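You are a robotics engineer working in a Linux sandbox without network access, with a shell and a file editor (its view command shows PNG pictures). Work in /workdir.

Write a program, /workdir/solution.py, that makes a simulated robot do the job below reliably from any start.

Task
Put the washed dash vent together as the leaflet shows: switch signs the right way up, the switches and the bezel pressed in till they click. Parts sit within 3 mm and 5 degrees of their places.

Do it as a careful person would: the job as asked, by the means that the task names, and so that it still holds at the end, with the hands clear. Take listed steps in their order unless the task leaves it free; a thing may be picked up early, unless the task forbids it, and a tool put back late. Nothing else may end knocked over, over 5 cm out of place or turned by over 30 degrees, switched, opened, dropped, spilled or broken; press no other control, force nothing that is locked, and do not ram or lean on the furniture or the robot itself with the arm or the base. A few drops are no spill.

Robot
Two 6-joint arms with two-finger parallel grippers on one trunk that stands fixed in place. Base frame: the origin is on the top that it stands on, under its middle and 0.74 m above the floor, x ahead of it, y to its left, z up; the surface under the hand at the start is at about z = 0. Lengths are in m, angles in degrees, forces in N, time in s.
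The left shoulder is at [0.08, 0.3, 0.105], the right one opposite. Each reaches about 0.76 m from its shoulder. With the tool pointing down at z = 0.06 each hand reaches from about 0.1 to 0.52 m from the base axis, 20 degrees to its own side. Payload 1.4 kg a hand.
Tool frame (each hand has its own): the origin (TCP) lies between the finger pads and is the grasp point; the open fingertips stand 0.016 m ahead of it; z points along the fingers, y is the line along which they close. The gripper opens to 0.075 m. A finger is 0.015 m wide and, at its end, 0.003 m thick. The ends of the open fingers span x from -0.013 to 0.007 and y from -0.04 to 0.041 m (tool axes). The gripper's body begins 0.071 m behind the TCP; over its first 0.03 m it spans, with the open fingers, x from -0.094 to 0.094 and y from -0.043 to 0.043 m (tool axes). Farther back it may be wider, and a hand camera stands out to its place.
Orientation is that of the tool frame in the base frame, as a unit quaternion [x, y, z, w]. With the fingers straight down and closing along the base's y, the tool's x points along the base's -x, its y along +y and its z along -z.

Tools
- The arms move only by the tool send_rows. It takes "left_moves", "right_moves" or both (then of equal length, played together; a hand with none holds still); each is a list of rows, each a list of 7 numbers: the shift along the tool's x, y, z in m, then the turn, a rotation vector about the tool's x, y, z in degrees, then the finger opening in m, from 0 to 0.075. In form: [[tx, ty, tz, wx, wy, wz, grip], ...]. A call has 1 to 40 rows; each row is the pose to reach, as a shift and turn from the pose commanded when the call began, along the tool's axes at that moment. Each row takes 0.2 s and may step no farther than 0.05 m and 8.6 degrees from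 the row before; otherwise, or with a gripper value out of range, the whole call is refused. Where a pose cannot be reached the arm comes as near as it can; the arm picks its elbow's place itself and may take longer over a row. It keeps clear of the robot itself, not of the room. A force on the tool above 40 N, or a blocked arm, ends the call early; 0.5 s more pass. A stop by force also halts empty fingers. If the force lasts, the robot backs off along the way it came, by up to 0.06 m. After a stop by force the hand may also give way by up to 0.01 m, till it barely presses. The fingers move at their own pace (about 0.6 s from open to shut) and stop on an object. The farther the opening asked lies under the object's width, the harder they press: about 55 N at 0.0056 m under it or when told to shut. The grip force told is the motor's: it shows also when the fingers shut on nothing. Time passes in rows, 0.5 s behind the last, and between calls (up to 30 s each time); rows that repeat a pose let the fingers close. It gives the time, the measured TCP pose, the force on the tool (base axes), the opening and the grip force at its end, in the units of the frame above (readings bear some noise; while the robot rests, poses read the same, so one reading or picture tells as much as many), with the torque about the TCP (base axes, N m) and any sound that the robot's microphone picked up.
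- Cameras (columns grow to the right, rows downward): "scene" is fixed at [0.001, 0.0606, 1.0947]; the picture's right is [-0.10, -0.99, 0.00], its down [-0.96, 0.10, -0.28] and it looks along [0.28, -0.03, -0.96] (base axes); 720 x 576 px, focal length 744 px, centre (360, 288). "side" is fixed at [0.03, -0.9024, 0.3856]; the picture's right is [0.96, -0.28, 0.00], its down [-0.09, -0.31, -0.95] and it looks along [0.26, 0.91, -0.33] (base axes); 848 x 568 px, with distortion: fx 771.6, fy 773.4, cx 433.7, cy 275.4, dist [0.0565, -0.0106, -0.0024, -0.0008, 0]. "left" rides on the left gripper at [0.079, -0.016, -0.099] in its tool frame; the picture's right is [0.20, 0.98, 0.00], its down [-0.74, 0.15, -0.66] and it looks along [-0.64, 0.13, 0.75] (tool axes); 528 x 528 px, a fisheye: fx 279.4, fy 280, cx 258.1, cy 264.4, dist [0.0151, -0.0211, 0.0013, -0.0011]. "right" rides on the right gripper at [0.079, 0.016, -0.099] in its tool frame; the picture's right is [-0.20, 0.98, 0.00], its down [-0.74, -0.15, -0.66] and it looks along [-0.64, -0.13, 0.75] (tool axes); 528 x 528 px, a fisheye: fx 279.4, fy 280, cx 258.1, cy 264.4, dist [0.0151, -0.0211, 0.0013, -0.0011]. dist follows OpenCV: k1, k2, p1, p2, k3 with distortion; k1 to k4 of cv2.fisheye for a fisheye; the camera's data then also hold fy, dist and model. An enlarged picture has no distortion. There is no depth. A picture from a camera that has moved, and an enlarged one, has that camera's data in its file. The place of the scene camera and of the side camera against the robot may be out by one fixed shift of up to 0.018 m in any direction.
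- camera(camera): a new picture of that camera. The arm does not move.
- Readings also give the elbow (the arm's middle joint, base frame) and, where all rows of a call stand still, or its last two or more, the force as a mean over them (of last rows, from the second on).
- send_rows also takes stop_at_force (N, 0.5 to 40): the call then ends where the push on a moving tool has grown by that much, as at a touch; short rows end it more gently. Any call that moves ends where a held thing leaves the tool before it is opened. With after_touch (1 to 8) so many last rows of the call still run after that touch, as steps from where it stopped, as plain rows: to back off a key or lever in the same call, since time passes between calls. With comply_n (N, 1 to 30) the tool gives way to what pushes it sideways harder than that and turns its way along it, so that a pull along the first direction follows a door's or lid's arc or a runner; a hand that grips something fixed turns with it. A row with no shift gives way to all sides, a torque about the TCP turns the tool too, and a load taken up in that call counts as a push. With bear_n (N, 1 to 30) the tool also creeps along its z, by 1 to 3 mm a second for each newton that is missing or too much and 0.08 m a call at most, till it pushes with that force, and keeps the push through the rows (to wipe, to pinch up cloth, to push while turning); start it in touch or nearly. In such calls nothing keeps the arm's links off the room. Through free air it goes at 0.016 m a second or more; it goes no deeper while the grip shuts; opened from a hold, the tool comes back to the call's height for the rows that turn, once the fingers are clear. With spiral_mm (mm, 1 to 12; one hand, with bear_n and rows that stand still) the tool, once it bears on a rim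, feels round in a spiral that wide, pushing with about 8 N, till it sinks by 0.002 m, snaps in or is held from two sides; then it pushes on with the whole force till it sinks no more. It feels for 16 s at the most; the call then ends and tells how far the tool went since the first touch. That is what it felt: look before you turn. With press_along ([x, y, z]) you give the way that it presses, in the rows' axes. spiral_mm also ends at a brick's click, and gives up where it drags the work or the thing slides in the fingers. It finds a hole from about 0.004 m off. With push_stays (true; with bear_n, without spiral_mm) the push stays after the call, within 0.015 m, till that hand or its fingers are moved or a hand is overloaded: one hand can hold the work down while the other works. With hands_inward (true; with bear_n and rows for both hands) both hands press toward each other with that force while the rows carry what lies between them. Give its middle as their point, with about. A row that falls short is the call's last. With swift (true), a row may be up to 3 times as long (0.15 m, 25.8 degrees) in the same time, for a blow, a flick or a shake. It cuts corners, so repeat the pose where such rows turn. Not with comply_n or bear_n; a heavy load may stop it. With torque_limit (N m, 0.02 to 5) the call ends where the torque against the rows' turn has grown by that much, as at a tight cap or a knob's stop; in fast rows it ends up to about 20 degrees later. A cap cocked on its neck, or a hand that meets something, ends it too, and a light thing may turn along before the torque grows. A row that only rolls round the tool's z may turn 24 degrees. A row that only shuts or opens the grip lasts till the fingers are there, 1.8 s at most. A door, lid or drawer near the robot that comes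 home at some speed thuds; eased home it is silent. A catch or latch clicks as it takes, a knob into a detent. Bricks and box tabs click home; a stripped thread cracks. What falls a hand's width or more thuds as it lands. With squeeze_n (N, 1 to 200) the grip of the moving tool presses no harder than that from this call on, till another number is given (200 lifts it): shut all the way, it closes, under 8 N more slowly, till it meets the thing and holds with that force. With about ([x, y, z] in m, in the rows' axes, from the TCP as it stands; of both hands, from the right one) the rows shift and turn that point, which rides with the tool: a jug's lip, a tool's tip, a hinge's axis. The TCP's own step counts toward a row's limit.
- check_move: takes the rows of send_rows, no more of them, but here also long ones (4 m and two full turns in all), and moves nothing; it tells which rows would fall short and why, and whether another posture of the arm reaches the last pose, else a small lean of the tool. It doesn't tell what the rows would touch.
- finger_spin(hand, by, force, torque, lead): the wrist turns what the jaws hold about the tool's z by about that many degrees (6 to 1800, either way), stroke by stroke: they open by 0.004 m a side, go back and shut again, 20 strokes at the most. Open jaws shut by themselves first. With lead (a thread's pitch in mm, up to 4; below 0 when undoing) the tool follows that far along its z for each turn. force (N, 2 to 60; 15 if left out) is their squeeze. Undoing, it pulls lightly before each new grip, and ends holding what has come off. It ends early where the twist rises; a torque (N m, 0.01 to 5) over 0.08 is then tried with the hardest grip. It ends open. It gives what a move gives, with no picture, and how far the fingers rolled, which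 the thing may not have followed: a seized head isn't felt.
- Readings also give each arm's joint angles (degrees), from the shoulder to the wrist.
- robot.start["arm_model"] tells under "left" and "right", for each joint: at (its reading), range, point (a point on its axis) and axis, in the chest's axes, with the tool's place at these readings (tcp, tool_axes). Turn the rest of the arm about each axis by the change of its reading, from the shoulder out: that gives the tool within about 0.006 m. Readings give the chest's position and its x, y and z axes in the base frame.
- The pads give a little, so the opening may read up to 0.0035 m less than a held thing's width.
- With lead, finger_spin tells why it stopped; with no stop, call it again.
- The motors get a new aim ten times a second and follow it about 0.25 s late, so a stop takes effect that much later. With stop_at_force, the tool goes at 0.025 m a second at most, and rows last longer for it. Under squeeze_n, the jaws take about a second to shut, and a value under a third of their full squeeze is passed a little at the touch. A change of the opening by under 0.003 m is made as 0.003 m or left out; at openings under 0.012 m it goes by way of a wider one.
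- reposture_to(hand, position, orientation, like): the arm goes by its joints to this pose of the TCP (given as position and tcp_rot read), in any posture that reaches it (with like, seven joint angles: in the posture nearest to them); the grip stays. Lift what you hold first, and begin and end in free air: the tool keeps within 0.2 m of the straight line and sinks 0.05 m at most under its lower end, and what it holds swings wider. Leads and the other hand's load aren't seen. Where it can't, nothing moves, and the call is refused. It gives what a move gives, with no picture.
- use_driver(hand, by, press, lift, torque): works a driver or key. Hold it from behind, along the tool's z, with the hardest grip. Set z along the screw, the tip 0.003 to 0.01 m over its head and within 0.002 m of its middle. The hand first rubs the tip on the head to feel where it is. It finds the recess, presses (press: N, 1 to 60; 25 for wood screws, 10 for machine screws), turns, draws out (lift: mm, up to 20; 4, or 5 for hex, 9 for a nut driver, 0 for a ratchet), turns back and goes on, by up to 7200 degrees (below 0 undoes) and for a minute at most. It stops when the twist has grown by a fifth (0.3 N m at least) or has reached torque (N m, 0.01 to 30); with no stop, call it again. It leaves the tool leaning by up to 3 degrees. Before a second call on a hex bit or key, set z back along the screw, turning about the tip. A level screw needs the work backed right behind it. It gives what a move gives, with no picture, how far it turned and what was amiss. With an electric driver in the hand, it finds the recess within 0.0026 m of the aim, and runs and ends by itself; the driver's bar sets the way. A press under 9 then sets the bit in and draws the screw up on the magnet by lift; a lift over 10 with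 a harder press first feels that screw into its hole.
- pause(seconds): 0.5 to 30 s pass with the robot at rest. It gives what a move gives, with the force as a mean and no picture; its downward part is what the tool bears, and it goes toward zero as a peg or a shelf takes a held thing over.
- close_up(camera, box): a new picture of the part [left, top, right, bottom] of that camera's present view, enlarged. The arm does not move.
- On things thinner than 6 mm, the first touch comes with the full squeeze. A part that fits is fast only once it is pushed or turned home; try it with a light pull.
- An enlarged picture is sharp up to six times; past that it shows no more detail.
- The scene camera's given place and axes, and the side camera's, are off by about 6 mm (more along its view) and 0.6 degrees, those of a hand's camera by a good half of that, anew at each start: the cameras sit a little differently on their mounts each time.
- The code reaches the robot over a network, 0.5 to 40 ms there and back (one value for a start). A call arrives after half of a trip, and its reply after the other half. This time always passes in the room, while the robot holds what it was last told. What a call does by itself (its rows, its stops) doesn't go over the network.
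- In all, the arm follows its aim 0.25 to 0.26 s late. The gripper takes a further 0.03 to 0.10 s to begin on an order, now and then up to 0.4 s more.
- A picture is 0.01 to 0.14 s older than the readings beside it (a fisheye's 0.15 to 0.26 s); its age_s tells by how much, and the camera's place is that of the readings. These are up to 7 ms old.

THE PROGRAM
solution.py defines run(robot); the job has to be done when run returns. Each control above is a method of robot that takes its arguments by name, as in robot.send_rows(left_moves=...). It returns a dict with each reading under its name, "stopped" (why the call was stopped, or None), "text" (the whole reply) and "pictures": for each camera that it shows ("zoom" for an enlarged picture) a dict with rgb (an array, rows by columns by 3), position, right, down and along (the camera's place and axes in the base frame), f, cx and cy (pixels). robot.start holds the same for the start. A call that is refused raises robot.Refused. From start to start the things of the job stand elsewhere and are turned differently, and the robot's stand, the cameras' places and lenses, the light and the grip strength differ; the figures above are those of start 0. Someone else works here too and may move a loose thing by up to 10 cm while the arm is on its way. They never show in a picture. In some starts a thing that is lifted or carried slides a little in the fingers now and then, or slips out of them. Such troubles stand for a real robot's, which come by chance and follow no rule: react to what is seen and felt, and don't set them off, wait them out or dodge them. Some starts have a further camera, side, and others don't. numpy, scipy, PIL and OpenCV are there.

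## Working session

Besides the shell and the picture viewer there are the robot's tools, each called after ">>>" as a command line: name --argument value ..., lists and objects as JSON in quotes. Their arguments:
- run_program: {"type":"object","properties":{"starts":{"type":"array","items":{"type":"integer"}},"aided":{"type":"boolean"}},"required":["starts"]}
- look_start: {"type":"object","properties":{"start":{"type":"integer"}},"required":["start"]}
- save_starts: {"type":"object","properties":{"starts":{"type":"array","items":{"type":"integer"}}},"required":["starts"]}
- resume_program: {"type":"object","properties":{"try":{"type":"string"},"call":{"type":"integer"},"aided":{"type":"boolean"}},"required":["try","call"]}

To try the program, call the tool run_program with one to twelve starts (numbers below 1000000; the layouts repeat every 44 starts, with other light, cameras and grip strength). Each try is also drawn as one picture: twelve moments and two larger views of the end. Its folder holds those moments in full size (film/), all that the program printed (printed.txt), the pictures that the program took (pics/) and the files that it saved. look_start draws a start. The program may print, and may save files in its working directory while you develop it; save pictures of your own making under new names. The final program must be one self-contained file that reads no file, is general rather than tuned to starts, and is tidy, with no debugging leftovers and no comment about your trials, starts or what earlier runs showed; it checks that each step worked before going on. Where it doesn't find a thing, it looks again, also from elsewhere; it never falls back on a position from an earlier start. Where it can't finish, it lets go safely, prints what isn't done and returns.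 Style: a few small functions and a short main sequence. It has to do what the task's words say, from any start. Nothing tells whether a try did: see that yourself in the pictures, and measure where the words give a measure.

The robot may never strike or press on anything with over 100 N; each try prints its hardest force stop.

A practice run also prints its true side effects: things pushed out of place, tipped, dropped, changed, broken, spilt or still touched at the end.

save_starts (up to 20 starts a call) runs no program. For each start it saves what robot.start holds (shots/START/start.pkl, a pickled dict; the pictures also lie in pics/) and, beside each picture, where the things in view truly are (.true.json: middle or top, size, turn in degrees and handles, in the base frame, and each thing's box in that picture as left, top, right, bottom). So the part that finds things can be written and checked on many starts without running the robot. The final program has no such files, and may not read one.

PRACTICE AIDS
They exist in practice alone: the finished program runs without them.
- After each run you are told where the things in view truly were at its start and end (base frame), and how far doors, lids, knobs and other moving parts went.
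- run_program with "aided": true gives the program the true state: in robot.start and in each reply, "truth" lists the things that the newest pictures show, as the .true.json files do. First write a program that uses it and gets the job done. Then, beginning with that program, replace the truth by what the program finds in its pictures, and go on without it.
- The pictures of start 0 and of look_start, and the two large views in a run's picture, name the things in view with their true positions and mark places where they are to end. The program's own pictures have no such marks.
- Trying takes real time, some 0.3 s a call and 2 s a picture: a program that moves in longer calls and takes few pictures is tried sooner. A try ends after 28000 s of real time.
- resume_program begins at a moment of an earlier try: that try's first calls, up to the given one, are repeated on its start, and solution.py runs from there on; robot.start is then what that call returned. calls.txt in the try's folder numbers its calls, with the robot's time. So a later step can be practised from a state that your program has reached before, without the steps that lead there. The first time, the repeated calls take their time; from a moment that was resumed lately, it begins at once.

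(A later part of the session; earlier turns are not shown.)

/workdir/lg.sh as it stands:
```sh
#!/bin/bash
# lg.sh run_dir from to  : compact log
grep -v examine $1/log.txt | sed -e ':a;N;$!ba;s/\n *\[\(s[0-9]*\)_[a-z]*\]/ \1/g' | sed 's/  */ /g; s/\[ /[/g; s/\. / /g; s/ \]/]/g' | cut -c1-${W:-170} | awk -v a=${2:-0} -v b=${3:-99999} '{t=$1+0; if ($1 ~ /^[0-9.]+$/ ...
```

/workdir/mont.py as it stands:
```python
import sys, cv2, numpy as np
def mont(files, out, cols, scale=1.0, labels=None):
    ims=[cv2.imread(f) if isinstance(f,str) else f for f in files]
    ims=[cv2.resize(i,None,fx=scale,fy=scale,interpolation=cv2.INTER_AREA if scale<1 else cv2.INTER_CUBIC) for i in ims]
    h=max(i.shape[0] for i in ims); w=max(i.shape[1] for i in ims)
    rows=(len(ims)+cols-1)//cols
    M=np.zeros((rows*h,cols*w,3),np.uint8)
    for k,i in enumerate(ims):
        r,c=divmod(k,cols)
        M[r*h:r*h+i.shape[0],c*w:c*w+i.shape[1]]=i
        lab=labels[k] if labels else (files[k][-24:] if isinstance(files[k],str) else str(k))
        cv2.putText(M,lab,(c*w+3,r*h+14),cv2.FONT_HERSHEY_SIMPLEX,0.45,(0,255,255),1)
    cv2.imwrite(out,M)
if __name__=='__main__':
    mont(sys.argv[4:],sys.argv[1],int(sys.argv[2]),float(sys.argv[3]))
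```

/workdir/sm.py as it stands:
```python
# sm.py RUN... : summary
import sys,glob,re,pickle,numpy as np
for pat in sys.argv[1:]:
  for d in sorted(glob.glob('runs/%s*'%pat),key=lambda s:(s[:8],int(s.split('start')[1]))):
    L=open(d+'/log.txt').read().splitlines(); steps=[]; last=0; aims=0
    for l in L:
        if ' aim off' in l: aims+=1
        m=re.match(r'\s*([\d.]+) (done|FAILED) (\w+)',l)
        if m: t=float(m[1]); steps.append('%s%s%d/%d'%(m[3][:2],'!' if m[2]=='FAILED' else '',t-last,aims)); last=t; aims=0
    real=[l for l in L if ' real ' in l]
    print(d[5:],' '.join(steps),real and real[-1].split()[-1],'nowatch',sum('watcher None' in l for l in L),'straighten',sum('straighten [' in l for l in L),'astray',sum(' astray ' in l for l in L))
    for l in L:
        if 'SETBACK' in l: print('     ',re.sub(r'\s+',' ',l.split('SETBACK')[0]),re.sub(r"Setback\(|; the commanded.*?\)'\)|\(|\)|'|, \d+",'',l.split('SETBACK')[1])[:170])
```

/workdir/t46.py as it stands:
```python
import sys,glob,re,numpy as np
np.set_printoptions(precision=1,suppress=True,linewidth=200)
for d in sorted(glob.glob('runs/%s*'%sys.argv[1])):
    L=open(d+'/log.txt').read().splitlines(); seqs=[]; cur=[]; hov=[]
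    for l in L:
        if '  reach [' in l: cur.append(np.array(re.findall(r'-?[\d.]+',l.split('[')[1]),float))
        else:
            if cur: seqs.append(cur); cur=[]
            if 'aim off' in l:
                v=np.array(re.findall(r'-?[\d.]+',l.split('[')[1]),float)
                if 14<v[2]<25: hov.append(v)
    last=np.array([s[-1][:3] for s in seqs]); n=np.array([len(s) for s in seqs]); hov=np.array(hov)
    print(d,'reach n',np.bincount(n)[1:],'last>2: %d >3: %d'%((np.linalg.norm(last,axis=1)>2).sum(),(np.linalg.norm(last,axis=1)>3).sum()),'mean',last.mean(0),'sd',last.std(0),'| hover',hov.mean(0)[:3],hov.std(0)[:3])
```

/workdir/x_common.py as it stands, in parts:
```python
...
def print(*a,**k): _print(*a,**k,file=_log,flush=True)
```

>>> run_program --starts '[10,11,12,13,14,15,16,17,18,19,20,21]' --aided true

```text
start 10: the program ran to its end; ended at 1165 s after 821 calls; force stops 0; side effects: none; picture: runs/034_start10/film.png
truly, at the start (base frame, m): short vane middle [0.24, -0.245, 0.016], turned -90.0 degrees; short vane middle [0.272, -0.245, 0.016], turned -90.0 degrees; short vane middle [0.304, -0.245, 0.016], turned -90.0 degrees; short vane middle [0.336, -0.245, 0.016], turned -90.0 degrees; long vane middle [0.25, 0.305, 0.017], turned -90.0 degrees; long vane middle [0.282, 0.305, 0.017], turned -90.0 degrees; long vane middle [0.346, 0.305, 0.017], turned -90.0 degrees; long vane middle [0.41, 0.305, 0.017], turned -90.0 degrees; slider vane middle [0.518, 0.302, 0.004], turned -49.0 degrees; slider vane middle [0.097, 0.1, 0.004], turned 108.0 degrees; vent thumbwheel middle [0.121, -0.172, 0.015], turned -50.0 degrees; vent thumbwheel middle [0.071, -0.121, 0.015], turned 63.0 degrees; hazard switch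 middle [0.435, -0.245, 0.016], turned -90.0 degrees; demister switch middle [0.24, -0.366, 0.014], turned -56.0 degrees; lock switch middle [0.308, -0.152, 0.014], turned -18.0 degrees; vent bezel middle [0.463, 0.07, 0.009], turned -92.0 degrees
truly, at the end (base frame, m): short vane middle [0.27, -0.018, 0.031], turned 180.0 degrees; short vane middle [0.269, 0.078, 0.031], turned 180.0 degrees; short vane middle [0.27, -0.056, 0.031], turned 0.0 degrees; short vane middle [0.27, 0.116, 0.031], turned 180.0 degrees; long vane middle [0.293, 0.098, 0.06], turned 90.0 degrees; long vane middle [0.247, -0.037, 0.06], turned 90.0 degrees; long vane middle [0.293, -0.038, 0.06], turned -90.0 degrees; long vane middle [0.247, 0.096, 0.06], turned -90.0 degrees; slider vane middle [0.27, -0.036, 0.063], turned 90.0 degrees; slider vane middle [0.27, 0.097, 0.063], turned 90.0 degrees; vent thumbwheel middle [0.27, -0.101, 0.062], turned -90.0 degrees; vent thumbwheel middle [0.27, 0.161, 0.062], turned -89.0 degrees; hazard switch middle [0.297, 0.03, 0.066], turned -90.0 degrees; demister switch middle [0.27, 0.03, 0.066], turned -90.0 degrees; lock switch middle [0.243, 0.03, 0.066], turned -90.0 degrees; vent bezel middle [0.27, 0.03, 0.066], turned -90.0 degrees
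the vent is put together

start 11: the program ran to its end; ended at 1132 s after 795 calls; force stops 0; side effects: none; picture: runs/034_start11/film.png
truly, at the start (base frame, m): short vane middle [0.24, -0.245, 0.016], turned -90.0 degrees; short vane middle [0.272, -0.245, 0.016], turned -90.0 degrees; short vane middle [0.304, -0.245, 0.016], turned -90.0 degrees; short vane middle [0.336, -0.245, 0.016], turned -90.0 degrees; long vane middle [0.25, 0.305, 0.017], turned -90.0 degrees; long vane middle [0.282, 0.305, 0.017], turned -90.0 degrees; long vane middle [0.346, 0.305, 0.017], turned -90.0 degrees; long vane middle [0.41, 0.305, 0.017], turned -90.0 degrees; slider vane middle [0.363, 0.439, 0.004], turned 76.0 degrees; slider vane middle [0.378, 0.305, 0.02], turned -90.0 degrees; vent thumbwheel middle [0.585, -0.249, 0.015], turned 40.0 degrees; vent thumbwheel middle [0.569, -0.32, 0.015], turned -71.0 degrees; hazard switch middle [0.512, -0.175, 0.014], turned 67.0 degrees; demister switch middle [0.435, -0.297, 0.016], turned -90.0 degrees; lock switch middle [0.426, -0.13, 0.014], turned 119.0 degrees; vent bezel middle [0.428, 0.068, 0.009], turned -78.0 degrees
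truly, at the end (base frame, m): short vane middle [0.269, -0.056, 0.031], turned -180.0 degrees; short vane middle [0.27, 0.116, 0.031], turned -180.0 degrees; short vane middle [0.27, 0.078, 0.031], turned 180.0 degrees; short vane middle [0.27, -0.018, 0.031], turned -180.0 degrees; long vane middle [0.293, 0.096, 0.06], turned 90.0 degrees; long vane middle [0.247, 0.097, 0.06], turned 90.0 degrees; long vane middle [0.293, -0.036, 0.06], turned 90.0 degrees; long vane middle [0.247, -0.038, 0.06], turned -90.0 degrees; slider vane middle [0.27, -0.036, 0.063], turned 90.0 degrees; slider vane middle [0.27, 0.097, 0.063], turned 90.0 degrees; vent thumbwheel middle [0.27, 0.161, 0.062], turned -88.0 degrees; vent thumbwheel middle [0.27, -0.1, 0.062], turned -89.0 degrees; hazard switch middle [0.297, 0.03, 0.066], turned -90.0 degrees; demister switch middle [0.27, 0.03, 0.066], turned -90.0 degrees; lock switch middle [0.243, 0.03, 0.066], turned -90.0 degrees; vent bezel middle [0.27, 0.03, 0.066], turned -90.0 degrees
setback: the thumbwheel is not where it was
the vent is put together

start 12: the program ran to its end; ended at 1206 s after 799 calls; force stops 0; side effects: none; picture: runs/034_start12/film.png
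truly, at the start (base frame, m): short vane middle [0.24, -0.145, 0.016], turned -90.0 degrees; short vane middle [0.272, -0.145, 0.016], turned -90.0 degrees; short vane middle [0.304, -0.145, 0.016], turned -90.0 degrees; short vane middle [0.336, -0.145, 0.016], turned -90.0 degrees; long vane middle [0.25, 0.405, 0.017], turned -90.0 degrees; long vane middle [0.282, 0.405, 0.017], turned -90.0 degrees; long vane middle [0.346, 0.405, 0.017], turned -90.0 degrees; long vane middle [0.41, 0.405, 0.017], turned -90.0 degrees; slider vane middle [0.14, 0.459, 0.004], turned 63.0 degrees; slider vane middle [0.526, 0.221, 0.004], turned 89.0 degrees; vent thumbwheel middle [0.203, 0.053, 0.015], turned 161.0 degrees; vent thumbwheel middle [0.34, 0.027, 0.015], turned 0.0 degrees; hazard switch middle [0.503, -0.117, 0.014], turned 2.0 degrees; demister switch middle [0.427, -0.242, 0.014], turned -74.0 degrees; lock switch middle [0.42, -0.033, 0.014], turned -48.0 degrees; vent bezel middle [0.438, 0.163, 0.009], turned -83.0 degrees
truly, at the end (base frame, m): short vane middle [0.27, 0.044, 0.031], turned 180.0 degrees; short vane middle [0.27, 0.178, 0.031], turned 0.0 degrees; short vane middle [0.27, 0.216, 0.031], turned 0.0 degrees; short vane middle [0.27, 0.082, 0.031], turned -180.0 degrees; long vane middle [0.247, 0.196, 0.06], turned 90.0 degrees; long vane middle [0.293, 0.063, 0.06], turned 90.0 degrees; long vane middle [0.293, 0.196, 0.06], turned 90.0 degrees; long vane middle [0.247, 0.063, 0.06], turned 90.0 degrees; slider vane middle [0.27, 0.062, 0.063], turned 90.0 degrees; slider vane middle [0.27, 0.196, 0.063], turned 90.0 degrees; vent thumbwheel middle [0.27, 0.261, 0.062], turned -89.0 degrees; vent thumbwheel middle [0.27, -0.001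, 0.062], turned 90.0 degrees; hazard switch middle [0.297, 0.13, 0.066], turned -90.0 degrees; demister switch middle [0.27, 0.13, 0.066], turned -90.0 degrees; lock switch middle [0.243, 0.13, 0.066], turned -90.0 degrees; vent bezel middle [0.27, 0.13, 0.066], turned -90.0 degrees
setback: the lock switch is not where it was
the vent is put together

start 13: the program ran to its end; ended at 1254 s after 839 calls; force stops 0; side effects: none; picture: runs/034_start13/film.png
truly, at the start (base frame, m): short vane middle [0.24, -0.245, 0.016], turned -90.0 degrees; short vane middle [0.272, -0.245, 0.016], turned -90.0 degrees; short vane middle [0.304, -0.245, 0.016], turned -90.0 degrees; short vane middle [0.336, -0.245, 0.016], turned -90.0 degrees; long vane middle [0.25, 0.305, 0.017], turned -90.0 degrees; long vane middle [0.282, 0.305, 0.017], turned -90.0 degrees; long vane middle [0.346, 0.305, 0.017], turned -90.0 degrees; long vane middle [0.41, 0.305, 0.017], turned -90.0 degrees; slider vane middle [0.08, 0.082, 0.004], turned -77.0 degrees; slider vane middle [0.549, 0.326, 0.004], turned 118.0 degrees; vent thumbwheel middle [0.197, -0.196, 0.015], turned 152.0 degrees; vent thumbwheel middle [0.267, -0.393, 0.015], turned -14.0 degrees; hazard switch middle [0.435, -0.245, 0.016], turned -90.0 degrees; demister switch middle [0.555, -0.305, 0.014], turned -94.0 degrees; lock switch middle [0.508, -0.248, 0.014], turned -57.0 degrees; vent bezel middle [0.449, 0.066, 0.009], turned -103.0 degrees
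truly, at the end (base frame, m): short vane middle [0.27, 0.116, 0.031], turned -180.0 degrees; short vane middle [0.27, 0.078, 0.031], turned -180.0 degrees; short vane middle [0.27, -0.056, 0.031], turned 0.0 degrees; short vane middle [0.27, -0.018, 0.031], turned -180.0 degrees; long vane middle [0.293, -0.038, 0.06], turned -90.0 degrees; long vane middle [0.247, 0.097, 0.06], turned -90.0 degrees; long vane middle [0.293, 0.097, 0.06], turned -90.0 degrees; long vane middle [0.247, -0.038, 0.06], turned 90.0 degrees; slider vane middle [0.27, 0.097, 0.063], turned 90.0 degrees; slider vane middle [0.27, -0.036, 0.063], turned 90.0 degrees; vent thumbwheel middle [0.27, -0.101, 0.062], turned 89.0 degrees; vent thumbwheel middle [0.27, 0.161, 0.062], turned -90.0 degrees; hazard switch middle [0.297, 0.03, 0.066], turned -90.0 degrees; demister switch middle [0.27, 0.03, 0.066], turned -90.0 degrees; lock switch middle [0.243, 0.03, 0.066], turned -90.0 degrees; vent bezel middle [0.27, 0.03, 0.066], turned -90.0 degrees
setback: the right hand missed the thumbwheel
setback: the thumbwheel is not where it was
setback: the right hand doesn't get to the thumbwheel
setback: the right arm fell short (None)
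the vent is put together

start 14: the program ran to its end; ended at 1206 s after 864 calls; force stops 0; side effects: none; picture: runs/034_start14/film.png
truly, at the start (base frame, m): short vane middle [0.24, -0.345, 0.016], turned -90.0 degrees; short vane middle [0.272, -0.345, 0.016], turned -90.0 degrees; short vane middle [0.304, -0.345, 0.016], turned -90.0 degrees; short vane middle [0.336, -0.345, 0.016], turned -90.0 degrees; long vane middle [0.25, 0.205, 0.017], turned -90.0 degrees; long vane middle [0.282, 0.205, 0.017], turned -90.0 degrees; long vane middle [0.346, 0.205, 0.017], turned -90.0 degrees; long vane middle [0.41, 0.205, 0.017], turned -90.0 degrees; slider vane middle [0.49, 0.221, 0.004], turned -83.0 degrees; slider vane middle [0.147, 0.141, 0.004], turned -67.0 degrees; vent thumbwheel middle [0.196, -0.156, 0.015], turned 138.0 degrees; vent thumbwheel middle [0.32, -0.462, 0.015], turned -41.0 degrees; hazard switch middle [0.435, -0.345, 0.016], turned -90.0 degrees; demister switch middle [0.547, -0.401, 0.014], turned -164.0 degrees; lock switch middle [0.489, -0.293, 0.011], turned -110.0 degrees; vent bezel middle [0.425, -0.052, 0.009], turned 94.0 degrees
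truly, at the end (base frame, m): short vane middle [0.27, 0.016, 0.031], turned 0.0 degrees; short vane middle [0.27, -0.118, 0.031], turned 180.0 degrees; short vane middle [0.27, -0.156, 0.031], turned 0.0 degrees; short vane middle [0.27, -0.022, 0.031], turned 0.0 degrees; long vane middle [0.247, -0.004, 0.06], turned -90.0 degrees; long vane middle [0.247, -0.137, 0.06], turned -90.0 degrees; long vane middle [0.293, -0.137, 0.06], turned -90.0 degrees; long vane middle [0.293, -0.004, 0.06], turned -90.0 degrees; slider vane middle [0.27, -0.003, 0.063], turned 90.0 degrees; slider vane middle [0.27, -0.136, 0.063], turned 90.0 degrees; vent thumbwheel middle [0.27, 0.061, 0.062], turned -90.0 degrees; vent thumbwheel middle [0.27, -0.201, 0.062], turned 90.0 degrees; hazard switch middle [0.297, -0.07, 0.066], turned -90.0 degrees; demister switch middle [0.27, -0.07, 0.066], turned -90.0 degrees; lock switch middle [0.243, -0.07, 0.066], turned -90.0 degrees; vent bezel middle [0.27, -0.07, 0.066], turned 90.0 degrees
setback: the lock switch doesn't lie as it did
the vent is put together

start 15: the program ran to its end; ended at 1138 s after 762 calls; force stops 0; side effects: none; picture: runs/034_start15/film.png
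truly, at the start (base frame, m): short vane middle [0.24, -0.245, 0.016], turned -90.0 degrees; short vane middle [0.272, -0.245, 0.016], turned -90.0 degrees; short vane middle [0.304, -0.245, 0.016], turned -90.0 degrees; short vane middle [0.336, -0.245, 0.016], turned -90.0 degrees; long vane middle [0.25, 0.305, 0.017], turned -90.0 degrees; long vane middle [0.282, 0.305, 0.017], turned -90.0 degrees; long vane middle [0.346, 0.305, 0.017], turned -90.0 degrees; long vane middle [0.41, 0.305, 0.017], turned -90.0 degrees; slider vane middle [0.157, -0.051, 0.004], turned -37.0 degrees; slider vane middle [0.307, 0.401, 0.004], turned 146.0 degrees; vent thumbwheel middle [0.057, -0.121, 0.015], turned -22.0 degrees; vent thumbwheel middle [0.329, -0.15, 0.015], turned -24.0 degrees; hazard switch middle [0.479, -0.214, 0.014], turned 160.0 degrees; demister switch middle [0.449, -0.399, 0.014], turned 164.0 degrees; lock switch middle [0.435, -0.193, 0.016], turned -90.0 degrees; vent bezel middle [0.429, 0.055, 0.009], turned -89.0 degrees
truly, at the end (base frame, m): short vane middle [0.271, 0.116, 0.031], turned 0.0 degrees; short vane middle [0.27, 0.078, 0.031], turned -180.0 degrees; short vane middle [0.27, -0.056, 0.031], turned -180.0 degrees; short vane middle [0.27, -0.018, 0.031], turned -180.0 degrees; long vane middle [0.293, 0.096, 0.06], turned -90.0 degrees; long vane middle [0.247, -0.037, 0.06], turned -90.0 degrees; long vane middle [0.248, 0.098, 0.06], turned -90.0 degrees; long vane middle [0.293, -0.038, 0.06], turned 90.0 degrees; slider vane middle [0.27, -0.037, 0.063], turned 90.0 degrees; slider vane middle [0.27, 0.097, 0.063], turned 90.0 degrees; vent thumbwheel middle [0.27, 0.161, 0.062], turned 90.0 degrees; vent thumbwheel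 middle [0.27, -0.101, 0.062], turned -89.0 degrees; hazard switch middle [0.297, 0.03, 0.066], turned -90.0 degrees; demister switch middle [0.27, 0.03, 0.066], turned -90.0 degrees; lock switch middle [0.243, 0.03, 0.066], turned -90.0 degrees; vent bezel middle [0.27, 0.03, 0.066], turned -90.0 degrees
setback: the right hand has no room at the slider vane
the vent is put together

start 16: the program ran to its end; ended at 1082 s after 752 calls; force stops 0; side effects: none; picture: runs/034_start16/film.png
truly, at the start (base frame, m): short vane middle [0.19, -0.345, 0.016], turned -90.0 degrees; short vane middle [0.222, -0.345, 0.016], turned -90.0 degrees; short vane middle [0.254, -0.345, 0.016], turned -90.0 degrees; short vane middle [0.286, -0.345, 0.016], turned -90.0 degrees; long vane middle [0.2, 0.205, 0.017], turned -90.0 degrees; long vane middle [0.232, 0.205, 0.017], turned -90.0 degrees; long vane middle [0.296, 0.205, 0.017], turned -90.0 degrees; long vane middle [0.36, 0.205, 0.017], turned -90.0 degrees; slider vane middle [0.146, 0.185, 0.017], turned 51.0 degrees; slider vane middle [0.446, 0.093, 0.004], turned 172.0 degrees; vent thumbwheel middle [0.251, -0.251, 0.018], turned -163.0 degrees; vent thumbwheel middle [0.102, -0.067, 0.015], turned -88.0 degrees; hazard switch middle [0.465, -0.317, 0.014], turned 164.0 degrees; demister switch middle [0.488, -0.422, 0.014], turned 109.0 degrees; lock switch middle [0.385, -0.293, 0.016], turned -90.0 degrees; vent bezel middle [0.411, -0.103, 0.009], turned -83.0 degrees
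truly, at the end (base frame, m): short vane middle [0.22, -0.022, 0.031], turned 0.0 degrees; short vane middle [0.22, 0.016, 0.031], turned 0.0 degrees; short vane middle [0.219, -0.118, 0.031], turned 0.0 degrees; short vane middle [0.22, -0.156, 0.031], turned 0.0 degrees; long vane middle [0.197, -0.004, 0.06], turned -90.0 degrees; long vane middle [0.197, -0.136, 0.06], turned -90.0 degrees; long vane middle [0.243, -0.004, 0.06], turned -90.0 degrees; long vane middle [0.243, -0.137, 0.06], turned -90.0 degrees; slider vane middle [0.22, -0.002, 0.063], turned 90.0 degrees; slider vane middle [0.22, -0.137, 0.063], turned 90.0 degrees; vent thumbwheel middle [0.22, 0.062, 0.062], turned -90.0 degrees; vent thumbwheel middle [0.22, -0.201, 0.062], turned -91.0 degrees; hazard switch middle [0.247, -0.07, 0.066], turned -90.0 degrees; demister switch middle [0.22, -0.07, 0.066], turned -90.0 degrees; lock switch middle [0.193, -0.07, 0.066], turned -90.0 degrees; vent bezel middle [0.22, -0.07, 0.066], turned -90.0 degrees
setback: the right hand has no room at the long vane
setback: the bezel is not where it was
the vent is put together

start 17: the program ran to its end; ended at 1178 s after 822 calls; force stops 0; side effects: none; picture: runs/034_start17/film.png
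truly, at the start (base frame, m): short vane middle [0.24, -0.395, 0.016], turned -90.0 degrees; short vane middle [0.272, -0.395, 0.016], turned -90.0 degrees; short vane middle [0.304, -0.395, 0.016], turned -90.0 degrees; short vane middle [0.336, -0.395, 0.016], turned -90.0 degrees; long vane middle [0.25, 0.155, 0.017], turned -90.0 degrees; long vane middle [0.282, 0.155, 0.017], turned -90.0 degrees; long vane middle [0.346, 0.155, 0.017], turned -90.0 degrees; long vane middle [0.41, 0.155, 0.017], turned -90.0 degrees; slider vane middle [0.105, 0.024, 0.004], turned -100.0 degrees; slider vane middle [0.502, 0.125, 0.004], turned 75.0 degrees; vent thumbwheel middle [0.086, -0.122, 0.015], turned 11.0 degrees; vent thumbwheel middle [0.18, -0.217, 0.015], turned -157.0 degrees; hazard switch middle [0.521, -0.402, 0.014], turned 38.0 degrees; demister switch middle [0.589, -0.433, 0.014], turned 94.0 degrees; lock switch middle [0.569, -0.333, 0.014], turned 21.0 degrees; vent bezel middle [0.43, -0.135, 0.009], turned -85.0 degrees
truly, at the end (base frame, m): short vane middle [0.27, -0.034, 0.031], turned 0.0 degrees; short vane middle [0.271, -0.168, 0.031], turned 0.0 degrees; short vane middle [0.27, -0.072, 0.031], turned 0.0 degrees; short vane middle [0.27, -0.206, 0.031], turned 0.0 degrees; long vane middle [0.293, -0.054, 0.06], turned -90.0 degrees; long vane middle [0.247, -0.187, 0.06], turned -90.0 degrees; long vane middle [0.247, -0.054, 0.06], turned -90.0 degrees; long vane middle [0.293, -0.187, 0.06], turned -90.0 degrees; slider vane middle [0.27, -0.053, 0.063], turned 90.0 degrees; slider vane middle [0.27, -0.187, 0.063], turned 90.0 degrees; vent thumbwheel middle [0.27, -0.251, 0.062], turned -91.0 degrees; vent thumbwheel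 middle [0.27, 0.011, 0.062], turned 90.0 degrees; hazard switch middle [0.297, -0.12, 0.066], turned -90.0 degrees; demister switch middle [0.27, -0.12, 0.066], turned -90.0 degrees; lock switch middle [0.243, -0.12, 0.066], turned -90.0 degrees; vent bezel middle [0.27, -0.12, 0.066], turned -90.0 degrees
setback: the left hand missed the slider vane
setback: the hazard switch is not where it was
the vent is put together

start 18: the program ran to its end; ended at 336 s after 212 calls; force stops 0; side effects: none; picture: runs/034_start18/film.png
truly, at the start (base frame, m): short vane middle [0.24, -0.245, 0.016], turned -90.0 degrees; short vane middle [0.272, -0.245, 0.016], turned -90.0 degrees; short vane middle [0.304, -0.245, 0.016], turned -90.0 degrees; short vane middle [0.336, -0.245, 0.016], turned -90.0 degrees; long vane middle [0.25, 0.305, 0.017], turned -90.0 degrees; long vane middle [0.282, 0.305, 0.017], turned -90.0 degrees; long vane middle [0.346, 0.305, 0.017], turned -90.0 degrees; long vane middle [0.41, 0.305, 0.017], turned -90.0 degrees; slider vane middle [0.274, 0.22, 0.004], turned 3.0 degrees; slider vane middle [0.451, 0.28, 0.004], turned 89.0 degrees; vent thumbwheel middle [0.12, -0.091, 0.015], turned -71.0 degrees; vent thumbwheel middle [0.526, -0.22, 0.015], turned -73.0 degrees; hazard switch middle [0.435, -0.245, 0.016], turned -90.0 degrees; demister switch middle [0.578, -0.292, 0.014], turned -13.0 degrees; lock switch middle [0.577, -0.225, 0.014], turned 111.0 degrees; vent bezel middle [0.43, 0.015, 0.009], turned -82.0 degrees
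truly, at the end (base frame, m): short vane middle [0.27, -0.018, 0.031], turned 180.0 degrees; short vane middle [0.27, 0.078, 0.031], turned 180.0 degrees; short vane middle [0.27, 0.116, 0.031], turned -180.0 degrees; short vane middle [0.269, -0.056, 0.031], turned -180.0 degrees; long vane middle [0.25, 0.305, 0.017], turned -90.0 degrees; long vane middle [0.282, 0.305, 0.017], turned -90.0 degrees; long vane middle [0.346, 0.305, 0.017], turned -90.0 degrees; long vane middle [0.41, 0.305, 0.017], turned -90.0 degrees; slider vane middle [0.274, 0.22, 0.004], turned 3.0 degrees; slider vane middle [0.451, 0.28, 0.004], turned 89.0 degrees; vent thumbwheel middle [0.12, -0.091, 0.015], turned -71.0 degrees; vent thumbwheel middle [0.526, -0.22, 0.015], turned -73.0 degrees; hazard switch middle [0.435, -0.245, 0.016], turned -90.0 degrees; demister switch middle [0.578, -0.292, 0.014], turned -13.0 degrees; lock switch middle [0.577, -0.225, 0.014], turned 111.0 degrees; vent bezel middle [0.43, 0.015, 0.009], turned -82.0 degrees
setback: the slider vane doesn't lie as it did
setback: no grip gets the slider vane to its place
setback: no grip gets the slider vane to its place
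setback: no grip gets the slider vane to its place
setback: no grip gets the slider vane to its place
setback: no grip gets the slider vane to its place
setback: no grip gets the slider vane to its place
setback: no grip gets the slider vane to its place
setback: no grip gets the slider vane to its place
setback: no grip gets the slider vane to its place
setback: no grip gets the slider vane to its place
setback: no grip gets the slider vane to its place
not done: bezel, slider vane, hazard switch, demister switch, lock switch, long vane, thumbwheel

start 19: the program ran to its end; ended at 549 s after 324 calls; force stops 0; side effects: none; picture: runs/034_start19/film.png
truly, at the start (base frame, m): short vane middle [0.24, -0.245, 0.016], turned -90.0 degrees; short vane middle [0.272, -0.245, 0.016], turned -90.0 degrees; short vane middle [0.304, -0.245, 0.016], turned -90.0 degrees; short vane middle [0.336, -0.245, 0.016], turned -90.0 degrees; long vane middle [0.25, 0.305, 0.017], turned -90.0 degrees; long vane middle [0.282, 0.305, 0.017], turned -90.0 degrees; long vane middle [0.346, 0.305, 0.017], turned -90.0 degrees; long vane middle [0.41, 0.305, 0.017], turned -90.0 degrees; slider vane middle [0.396, 0.217, 0.004], turned 0.0 degrees; slider vane middle [0.068, 0.134, 0.004], turned 74.0 degrees; vent thumbwheel middle [0.385, -0.22, 0.019], turned -90.0 degrees; vent thumbwheel middle [0.286, -0.373, 0.015], turned -5.0 degrees; hazard switch middle [0.565, -0.216, 0.014], turned -154.0 degrees; demister switch middle [0.54, -0.275, 0.014], turned 176.0 degrees; lock switch middle [0.513, -0.193, 0.014], turned -145.0 degrees; vent bezel middle [0.428, 0.024, 0.009], turned -95.0 degrees
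truly, at the end (base frame, m): short vane middle [0.27, 0.116, 0.031], turned 180.0 degrees; short vane middle [0.27, -0.056, 0.031], turned 180.0 degrees; short vane middle [0.269, 0.078, 0.031], turned -180.0 degrees; short vane middle [0.27, -0.018, 0.031], turned -180.0 degrees; long vane middle [0.25, 0.305, 0.017], turned -90.0 degrees; long vane middle [0.282, 0.305, 0.017], turned -90.0 degrees; long vane middle [0.346, 0.305, 0.017], turned -90.0 degrees; long vane middle [0.41, 0.305, 0.017], turned -90.0 degrees; slider vane middle [0.27, 0.097, 0.063], turned 90.0 degrees; slider vane middle [0.068, 0.134, 0.004], turned 74.0 degrees; vent thumbwheel middle [0.385, -0.22, 0.019], turned -90.0 degrees; vent thumbwheel middle [0.286, -0.373, 0.015], turned -5.0 degrees; hazard switch middle [0.565, -0.216, 0.014], turned -154.0 degrees; demister switch middle [0.54, -0.275, 0.014], turned 176.0 degrees; lock switch middle [0.513, -0.193, 0.014], turned -145.0 degrees; vent bezel middle [0.428, 0.024, 0.009], turned -95.0 degrees
setback: the left hand doesn't get to the slider vane
setback: the left arm fell short (None)
setback: the left hand doesn't get to the slider vane
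setback: the left arm fell short (None)
setback: the right hand doesn't get to the slider vane
setback: the right arm fell short (None)
setback: the right arm fell short (None)
setback: the left hand has no room at the slider vane
setback: the left hand doesn't get to the slider vane
setback: the left arm fell short (None)
setback: the right hand has no room at the slider vane
setback: the left hand has no room at the slider vane
not done: bezel, slider vane, hazard switch, demister switch, lock switch, long vane, thumbwheel

start 20: the program ran to its end; ended at 242 s after 166 calls; force stops 0; side effects: none; picture: runs/034_start20/film.png
truly, at the start (base frame, m): short vane middle [0.24, -0.345, 0.016], turned -90.0 degrees; short vane middle [0.272, -0.345, 0.016], turned -90.0 degrees; short vane middle [0.304, -0.345, 0.016], turned -90.0 degrees; short vane middle [0.336, -0.345, 0.016], turned -90.0 degrees; long vane middle [0.25, 0.205, 0.017], turned -90.0 degrees; long vane middle [0.282, 0.205, 0.017], turned -90.0 degrees; long vane middle [0.346, 0.205, 0.017], turned -90.0 degrees; long vane middle [0.41, 0.205, 0.017], turned -90.0 degrees; slider vane middle [0.136, 0.131, 0.016], turned 30.0 degrees; slider vane middle [0.486, 0.143, 0.004], turned -155.0 degrees; vent thumbwheel middle [0.388, -0.245, 0.015], turned -18.0 degrees; vent thumbwheel middle [0.202, -0.36, 0.015], turned 99.0 degrees; hazard switch middle [0.496, -0.339, 0.014], turned -109.0 degrees; demister switch middle [0.468, -0.521, 0.014], turned -166.0 degrees; lock switch middle [0.505, -0.254, 0.014], turned 127.0 degrees; vent bezel middle [0.434, -0.066, 0.009], turned -89.0 degrees
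truly, at the end (base frame, m): short vane middle [0.24, -0.345, 0.016], turned -90.0 degrees; short vane middle [0.272, -0.345, 0.016], turned -90.0 degrees; short vane middle [0.27, -0.022, 0.031], turned 0.0 degrees; short vane middle [0.27, 0.016, 0.031], turned 0.0 degrees; long vane middle [0.25, 0.205, 0.017], turned -90.0 degrees; long vane middle [0.282, 0.205, 0.017], turned -90.0 degrees; long vane middle [0.346, 0.205, 0.017], turned -90.0 degrees; long vane middle [0.41, 0.205, 0.017], turned -90.0 degrees; slider vane middle [0.136, 0.131, 0.016], turned 30.0 degrees; slider vane middle [0.486, 0.143, 0.004], turned -155.0 degrees; vent thumbwheel middle [0.388, -0.245, 0.015], turned -18.0 degrees; vent thumbwheel middle [0.202, -0.36, 0.015], turned 99.0 degrees; hazard switch middle [0.496, -0.339, 0.014], turned -109.0 degrees; demister switch middle [0.468, -0.521, 0.014], turned -166.0 degrees; lock switch middle [0.505, -0.254, 0.014], turned 127.0 degrees; vent bezel middle [0.438, -0.066, 0.009], turned -89.0 degrees
setback: no grip gets the short vane to its place
setback: the right hand has no room at the short vane
setback: no grip gets the short vane to its place
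setback: the short vane doesn't lie as it did
setback: no grip gets the short vane to its place
setback: the left hand missed the short vane
setback: no grip gets the short vane to its place
setback: no grip gets the short vane to its place
setback: no grip gets the short vane to its place
setback: no grip gets the short vane to its place
setback: no grip gets the short vane to its place
setback: no grip gets the short vane to its place
not done: bezel, slider vane, hazard switch, demister switch, short vane, lock switch, long vane, thumbwheel

start 21: the program ran to its end; ended at 1247 s after 828 calls; force stops 0; side effects: none; picture: runs/034_start21/film.png
truly, at the start (base frame, m): short vane middle [0.24, -0.245, 0.016], turned -90.0 degrees; short vane middle [0.272, -0.245, 0.016], turned -90.0 degrees; short vane middle [0.304, -0.245, 0.016], turned -90.0 degrees; short vane middle [0.336, -0.245, 0.016], turned -90.0 degrees; long vane middle [0.25, 0.305, 0.017], turned -90.0 degrees; long vane middle [0.282, 0.305, 0.017], turned -90.0 degrees; long vane middle [0.346, 0.305, 0.017], turned -90.0 degrees; long vane middle [0.41, 0.305, 0.017], turned -90.0 degrees; slider vane middle [0.252, 0.405, 0.004], turned -28.0 degrees; slider vane middle [0.18, 0.135, 0.006], turned -122.0 degrees; vent thumbwheel middle [0.105, -0.122, 0.015], turned 160.0 degrees; vent thumbwheel middle [0.497, -0.051, 0.015], turned 132.0 degrees; hazard switch middle [0.505, -0.169, 0.014], turned 148.0 degrees; demister switch middle [0.305, -0.405, 0.014], turned 9.0 degrees; lock switch middle [0.358, -0.152, 0.014], turned -104.0 degrees; vent bezel middle [0.405, 0.034, 0.009], turned -91.0 degrees
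truly, at the end (base frame, m): short vane middle [0.27, 0.116, 0.031], turned -180.0 degrees; short vane middle [0.269, -0.018, 0.031], turned -180.0 degrees; short vane middle [0.27, -0.056, 0.031], turned 180.0 degrees; short vane middle [0.27, 0.078, 0.031], turned 180.0 degrees; long vane middle [0.293, 0.097, 0.06], turned -90.0 degrees; long vane middle [0.293, -0.037, 0.06], turned -90.0 degrees; long vane middle [0.247, -0.037, 0.06], turned -90.0 degrees; long vane middle [0.247, 0.097, 0.06], turned -90.0 degrees; slider vane middle [0.27, 0.096, 0.063], turned 90.0 degrees; slider vane middle [0.27, -0.037, 0.063], turned 90.0 degrees; vent thumbwheel middle [0.27, 0.161, 0.062], turned -90.0 degrees; vent thumbwheel middle [0.27, -0.101, 0.062], turned -90.0 degrees; hazard switch middle [0.297, 0.03, 0.066], turned -90.0 degrees; demister switch middle [0.27, 0.03, 0.066], turned -90.0 degrees; lock switch middle [0.243, 0.03, 0.066], turned -90.0 degrees; vent bezel middle [0.27, 0.03, 0.066], turned -90.0 degrees
setback: the right hand has no room at the slider vane
setback: the left hand has no room at the slider vane
setback: the left hand missed the slider vane
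setback: the thumbwheel is not where it was
the vent is put together
```

```bash
cd /workdir && python3 sm.py 034 | cut -c1-200; python3 t46.py 034; W=220 ./lg.sh runs/034_start20 0 30 | grep -E "survey|mount"; W=220 ./lg.sh runs/034_start20 140 245 | grep -v reach | head -50
```

```text
034_start10 sh96/3 sh69/5 sh61/3 sh51/3 sl130/3 sl104/3 lo64/3 lo47/3 lo52/3 lo115/18 th56/4 th47/4 ha55/4 de57/4 lo63/4 sl13/0 sl2/0 be60/4 sl2/0 sl2/0 1241 nowatch 0 straighten 2 astray 0
034_start11 sh99/3 sh63/3 sh48/3 sh49/3 sl74/5 sl112/9 lo64/3 lo52/3 lo55/3 lo61/3 th98/4 th45/4 ha90/4 de59/4 lo66/4 sl13/0 sl2/0 be59/4 sl3/0 sl2/0 1191 nowatch 0 straighten 0 astray 0
       685.6   the thumbwheel is not where it was [persist, install, advance, sight]
034_start12 sh105/3 sh55/3 sh57/3 sh48/3 sl130/3 sl103/3 lo64/3 lo55/3 lo51/3 lo52/3 th60/4 th35/4 ha85/4 de82/4 lo143/4 sl2/0 sl2/0 be57/4 sl3/0 sl2/0 1227 nowatch 1 straighten 2 astray 0
      1008.3   the lock switch is not where it was [install, advance, pick, sight]
034_start13 sh102/3 sh62/3 sh65/3 sh57/3 sl128/3 sl87/3 lo64/3 lo47/3 lo51/3 lo62/3 th82/4 th174/4 ha57/4 de62/4 lo59/4 sl13/0 sl2/0 be57/4 sl3/0 sl2/0 1264 nowatch 0 straighten 1 astray 0
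       841.4   the right hand missed the thumbwheel [install, advance, pick, close_on]
       848.2   the thumbwheel is not where it was [persist, install, advance, sight]
       896.3   "the right hand doesnt get to the thumbwheel" [persist, install, advance, pick]
       907.8   the right arm fell short None [visit, park, go, travel]
034_start14 sh90/3 sh50/3 sh68/7 sh53/3 sl190/8 sl81/3 lo62/3 lo45/3 lo54/3 lo65/3 th50/4 th50/4 ha49/4 de85/4 lo131/4 sl3/0 sl2/0 be60/4 sl2/0 sl2/0 1285 nowatch 1 straighten 1 astray 0
      1074.5   "the lock switch doesnt lie as it did" [install, advance, pick, sight]
034_start15 sh102/3 sh66/3 sh48/3 sh48/3 sl117/3 sl117/3 lo64/3 lo50/3 lo52/3 lo63/3 th59/4 th54/4 ha84/4 de65/4 lo55/4 sl13/0 sl2/0 be58/4 sl3/0 sl2/0 1178 nowatch 0 straighten 1 astray 1
       276.0   the right hand has no room at the slider vane [install, advance, pick, stance]
034_start16 sh91/3 sh49/3 sh55/3 sh56/3 sl80/6 sl114/3 lo63/3 lo56/6 lo65/3 lo74/3 th38/4 th35/4 ha59/4 de93/4 lo50/4 sl2/0 sl2/0 be81/4 sl2/0 sl2/0 1139 nowatch 2 straighten 0 astray 0
       636.1   the right hand has no room at the long vane [install, advance, pick, stance]
       991.3   the bezel is not where it was [persist, install, advance, sight]
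034_start17 sh89/3 sh55/3 sh56/3 sh55/3 sl126/3 sl103/3 lo58/3 lo67/3 lo55/3 lo43/3 th40/4 th39/4 ha121/4 de99/4 lo88/4 sl3/0 sl2/0 be60/4 sl3/0 sl2/0 1245 nowatch 1 straighten 0 astray 0
       290.8   the left hand missed the slider vane [install, advance, pick, close_on]
       802.2   the hazard switch is not where it was [install, advance, pick, sight]
034_start18 sh104/3 sh63/3 sh55/3 sh48/3 sl!58/0 374 nowatch 0 straighten 0 astray 0
       290.5   "the slider vane doesnt lie as it did" [install, advance, pick, sight]
       295.6   no grip gets the slider vane to its place [install, advance, next_step, plan]
       302.3   no grip gets the slider vane to its place [install, advance, next_step, plan]
       305.0   no grip gets the slider vane to its place [install, advance, next_step, plan]
       307.6   no grip gets the slider vane to its place [install, advance, next_step, plan]
       310.3   no grip gets the slider vane to its place [install, advance, next_step, plan]
       313.2   no grip gets the slider vane to its place [install, advance, next_step, plan]
       316.1   no grip gets the slider vane to its place [install, advance, next_step, plan]
       319.0   no grip gets the slider vane to its place [install, advance, next_step, plan]
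       321.7   no grip gets the slider vane to its place [install, advance, next_step, plan]
       324.5   no grip gets the slider vane to its place [install, advance, next_step, plan]
       327.5   no grip gets the slider vane to its place [install, advance, next_step, plan]
034_start19 sh97/3 sh64/3 sh56/3 sh47/3 sl94/3 sl!181/0 509 nowatch 0 straighten 0 astray 0
       384.9   "the left hand doesnt get to the slider vane" [persist, install, advance, pick]
       391.0   the left arm fell short None [pick, visit, go, travel]
       411.3   "the left hand doesnt get to the slider vane" [persist, install, advance, pick]
       418.0   the left arm fell short None [visit, park, go, travel]
       448.8   "the right hand doesnt get to the slider vane" [persist, install, advance, pick]
       455.8   the right arm fell short None [visit, park, go, travel]
       466.9   the right arm fell short None [visit, park, go, travel]
       477.8   the left hand has no room at the slider vane [install, advance, pick, stance]
       491.6   "the left hand doesnt get to the slider vane" [persist, install, advance, pick]
       502.6   the left arm fell short None [visit, park, go, travel]
       517.9   the right hand has no room at the slider vane [install, advance, pick, stance]
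       539.7   the left hand has no room at the slider vane [install, advance, pick, stance]
034_start20 sh104/3 sh52/3 sh!76/0 266 nowatch 0 straighten 0 astray 0
       158.8   no grip gets the short vane to its place [install, advance, next_step, plan]
       170.8   the right hand has no room at the short vane [install, advance, pick, stance]
       173.0   no grip gets the short vane to its place [install, advance, next_step, plan]
       181.4   "the short vane doesnt lie as it did" [install, advance, pick, sight]
       183.6   no grip gets the short vane to its place [install, advance, next_step, plan]
       212.0   the left hand missed the short vane [install, advance, pick, close_on]
       216.0   no grip gets the short vane to its place [install, advance, next_step, plan]
       220.7   no grip gets the short vane to its place [install, advance, next_step, plan]
       223.7   no grip gets the short vane to its place [install, advance, next_step, plan]
       226.3   no grip gets the short vane to its place [install, advance, next_step, plan]
       228.7   no grip gets the short vane to its place [install, advance, next_step, plan]
       231.1   no grip gets the short vane to its place [install, advance, next_step, plan]
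034_start21 sh110/4 sh68/5 sh46/3 sh49/3 sl96/3 sl172/3 lo50/3 lo47/3 lo47/3 lo62/3 th54/4 th110/4 ha106/4 de77/4 lo58/4 sl14/0 sl2/0 be58/4 sl3/0 sl2/0 1304 nowatch 0 straighten 1 astray 0
       390.7   the right hand has no room at the slider vane [install, advance, pick, stance]
       411.5   the left hand has no room at the slider vane [install, advance, pick, stance]
       430.2   the left hand missed the slider vane [install, advance, pick, close_on]
       825.9   the thumbwheel is not where it was [install, advance, pick, sight]
runs/034_start10 reach n [28 24 18] last>2: 13 >3: 3 mean [0.1 0.3 0.1] sd [1.  0.9 1.1] | hover [-0.1  0.5 19.7] [1.  0.9 1.4]
runs/034_start11 reach n [23 22 21] last>2: 9 >3: 4 mean [ 0.3 -0.   0.1] sd [0.9 1.  1.1] | hover [ 0.1 -0.2 20.1] [1.2 1.4 0.8]
runs/034_start12 reach n [33 18 19] last>2: 13 >3: 4 mean [-0.   0.1  0.2] sd [1.  0.9 1.3] | hover [ 0.3  0.4 20.3] [1.5 0.8 0.6]
runs/034_start13 reach n [17 25 28] last>2: 16 >3: 7 mean [ 0.1  0.1 -0.3] sd [1.6 1.  2.2] | hover [-0.1  0.4 19.8] [2.1 1.6 1.2]
runs/034_start14 reach n [38 15 26] last>2: 11 >3: 3 mean [-0.   0.2 -0.2] sd [1. 1. 1.] | hover [-0.7  0.4 20.3] [1.  0.9 1.4]
runs/034_start15 reach n [28 20 17] last>2: 8 >3: 3 mean [-0.1  0.2 -0.2] sd [1.1 0.8 0.9] | hover [ 0.   0.7 20.3] [1.2 1.2 1.5]
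runs/034_start16 reach n [23 21 19] last>2: 16 >3: 7 mean [-0.  -0.2 -0. ] sd [1.2 1.1 1.3] | hover [ 1.1  0.8 20.8] [3.  1.1 1.8]
runs/034_start17 reach n [25 14 32] last>2: 24 >3: 8 mean [0.  0.  0.1] sd [1.3 1.3 1.1] | hover [ 0.7  0.3 20.1] [2.2 0.9 1. ]
runs/034_start18 reach n [7 3 2] last>2: 0 >3: 0 mean [0.2 0.6 0.7] sd [0.6 0.9 0.6] | hover [-0.5 -0.3 19. ] [0.6 0.3 0.7]
runs/034_start19 reach n [ 8  7 10] last>2: 8 >3: 8 mean [ -4.5  -1.4 -13.3] sd [ 9.8  2.9 21.4] | hover [-1.7 -0.2 20.6] [1.4 1.  1.5]
runs/034_start20 reach n [2 1 5] last>2: 4 >3: 2 mean [-0.6  0.1  0.2] sd [1.5 1.1 2. ] | hover [-0.7  0.  19. ] [0.5 1.1 0.2]
runs/034_start21 reach n [33 21 16] last>2: 10 >3: 2 mean [ 0.2  0.  -0.1] sd [0.9 1.  1. ] | hover [ 0.3 -0.1 20.3] [1.9 1.2 1.7]
 8.1 mount left 0.79 [78 -16.3 -95.9]
 24.1 mount right 0.80 [83.4 18.3 -106.4]
 156.8 locate right 0.96 0.95 500 [-0.1 0.6 -0 -0 0 -0]
 156.8 register 0.98 500 [-0.1 -0.1 0.3 0 0 -0]
 156.8 inspect short vane seat 0.73 0.43 206 [0.2 -0.4 -0.3 1.3 -0.3 0.1] TRUE [0 48 31.] err [0 0 0.3] tilt 0/0 yaw 0 s020
 156.8 done short vane [0 48.] real 196
 156.8 state 109
 158.8 locate right 0.89 0.86 500 [-0.8 0.1 -0.1 0 -0.2 -0]
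 158.8 sight any 0.73 0.14 first 0.59 0.16
 158.8 sight short vane 0.73 0.14 104 [-5.4 0.3 -3.8 -4.9 -1.1 -0.6] TRUE [0 86 31.] err [123.1 -12.9 -23.3] tilt 0/1 yaw 0 s021
 158.8 plan short vane cost inf first inf
 158.8 SETBACK Setback('no grip gets the short vane to its place') [('install', 1817), ('advance', 1788), ('next_step', 1781), ('plan', 1089)]
 165.9 locate right 0.94 0.93 500 [0.1 -0.1 -0.2 0 -0 -0.1]
 165.9 sight any 0.61 0.18 first 0.17 0.15
 165.9 sight short vane 0.61 0.18 129 [-11.6 4 20.9 -88.7 -1.2 4.2] TRUE [0 48 31.] err [122.5 -110 -19.6] tilt 0/3 yaw 0 s022
 165.9 plan short vane cost 16.3 first 5.2
 165.9 pick short vane right [122.8 -62.6 22.9] width 4.0 tool z [-0 0.5 -10] (0, 0)
 170.8 locate right 0.92 0.90 500 [0.6 -0.2 -0.6 0.1 0.1 0]
 170.8 sight any 0.87 0.55 first 0.74 0.48
 170.8 sight short vane 0.74 0.48 133 [6.9 -5 -0.1 -1 0.4 -1.9] TRUE [0 48 31.] err [129.6 -115.1 -19.7] tilt 0/2 yaw 0 s023
 170.8 SETBACK Setback('the right hand has no room at the short vane') [('install', 1817), ('advance', 1790), ('pick', 1591), ('stance', 1542)]
 173.0 plan short vane cost inf first inf
 173.0 SETBACK Setback('no grip gets the short vane to its place') [('install', 1817), ('advance', 1788), ('next_step', 1781), ('plan', 1089)]
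 175.3 pick short vane right [129.7 -67.6 22.8] width 4.0 tool z [-2.1 0.4 -9.8] (12, 0)
 181.4 locate right 0.91 0.88 500 [0.1 1.3 -0.6 -0.4 0.1 -0]
 181.4 sight any 0.74 0.73 first 0.46 0.34
 181.4 sight short vane 0.74 0.73 132 [6 1.4 -19.6 90.4 2.4 -2.8] TRUE [0 48 31.] err [124.2 -114.4 -27.7] tilt 0/90 yaw 0 s024
 181.4 SETBACK Setback("the short vane doesn't lie as it did") [('install', 1817), ('advance', 1790), ('pick', 1590), ('sight', 1454)]
 183.6 plan short vane cost inf first inf
 183.6 SETBACK Setback('no grip gets the short vane to its place') [('install', 1817), ('advance', 1788), ('next_step', 1781), ('plan', 1089)]
 185.9 plan short vane cost 9.8 first 4.5
 185.9 pick short vane left [135.7 -66.3 3.2] width 23.0 tool z [0 -3.5 -9.4] (0, 0)
 202.3 locate left 0.87 0.83 500 [-0.1 -0 -0.1 -0.1 0.2 0.2]
 202.3 sight short vane 0.76 0.70 92 [-1.3 -0.5 0.1 0.2 -0.5 -1.3] TRUE [0 48 31.] err [122.9 -114.8 -27.6] tilt 0/90 yaw 0 s025
 205.9 sight short vane 0.77 0.51 81 [-0.6 2.4 -1.4 0.4 0.2 1.1] TRUE [0 48 31.] err [122.3 -112.5 -28.9] tilt 0/91 yaw 0 s026
 211.1 closed 17.4 of 23.0
 212.0 SETBACK Setback('the left hand missed the short vane') [('install', 1817), ('advance', 1790), ('pick', 1601), ('close_on', 1557)]
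 216.0 plan short vane cost inf first inf
 216.0 SETBACK Setback('no grip gets the short vane to its place') [('install', 1817), ('advance', 1788), ('next_step', 1781), ('plan', 1089)]
 220.7 locate left 0.94 0.93 500 [-0 -0.6 0.2 0.2 0.1 0]
 220.7 sight any 0.91 0.16 first 0.76 0.28
 220.7 sight short vane 0.76 0.28 98 [11.8 6 0.1 0.1 -0.9 -0.8] TRUE [0 48 31.] err [134 -106.3 -28.8] tilt 0/91 yaw 0 s027
 220.7 plan short vane cost inf first inf
 220.7 SETBACK Setback('no grip gets the short vane to its place') [('install', 1817), ('advance', 1788), ('next_step', 1781), ('plan', 1089)]
 223.7 plan short vane cost inf first inf
 223.7 SETBACK Setback('no grip gets the short vane to its place') [('install', 1817), ('advance', 1788), ('next_step', 1781), ('plan', 1089)]
 226.3 plan short vane cost inf first inf
 226.3 SETBACK Setback('no grip gets the short vane to its place') [('install', 1817), ('advance', 1788), ('next_step', 1781), ('plan', 1089)]
 228.7 plan short vane cost inf first inf
 228.7 SETBACK Setback('no grip gets the short vane to its place') [('install', 1817), ('advance', 1788), ('next_step', 1781), ('plan', 1089)]
 231.1 plan short vane cost inf first inf
 231.1 SETBACK Setback('no grip gets the short vane to its place') [('install', 1817), ('advance', 1788), ('next_step', 1781), ('plan', 1089)]
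```

```bash
cd /workdir && python3 -c "
from mont import mont
import glob
fs=[sorted(glob.glob('runs/034_start%d/pics/*scene.png'%n))[0] for n in (18,19,20)]
print(fs)
mont(fs,'v/a.png',3,0.9,['18','19','20'])
"
```

```text
['runs/034_start18/pics/000_scene.png', 'runs/034_start19/pics/000_scene.png', 'runs/034_start20/pics/000_scene.png']
```

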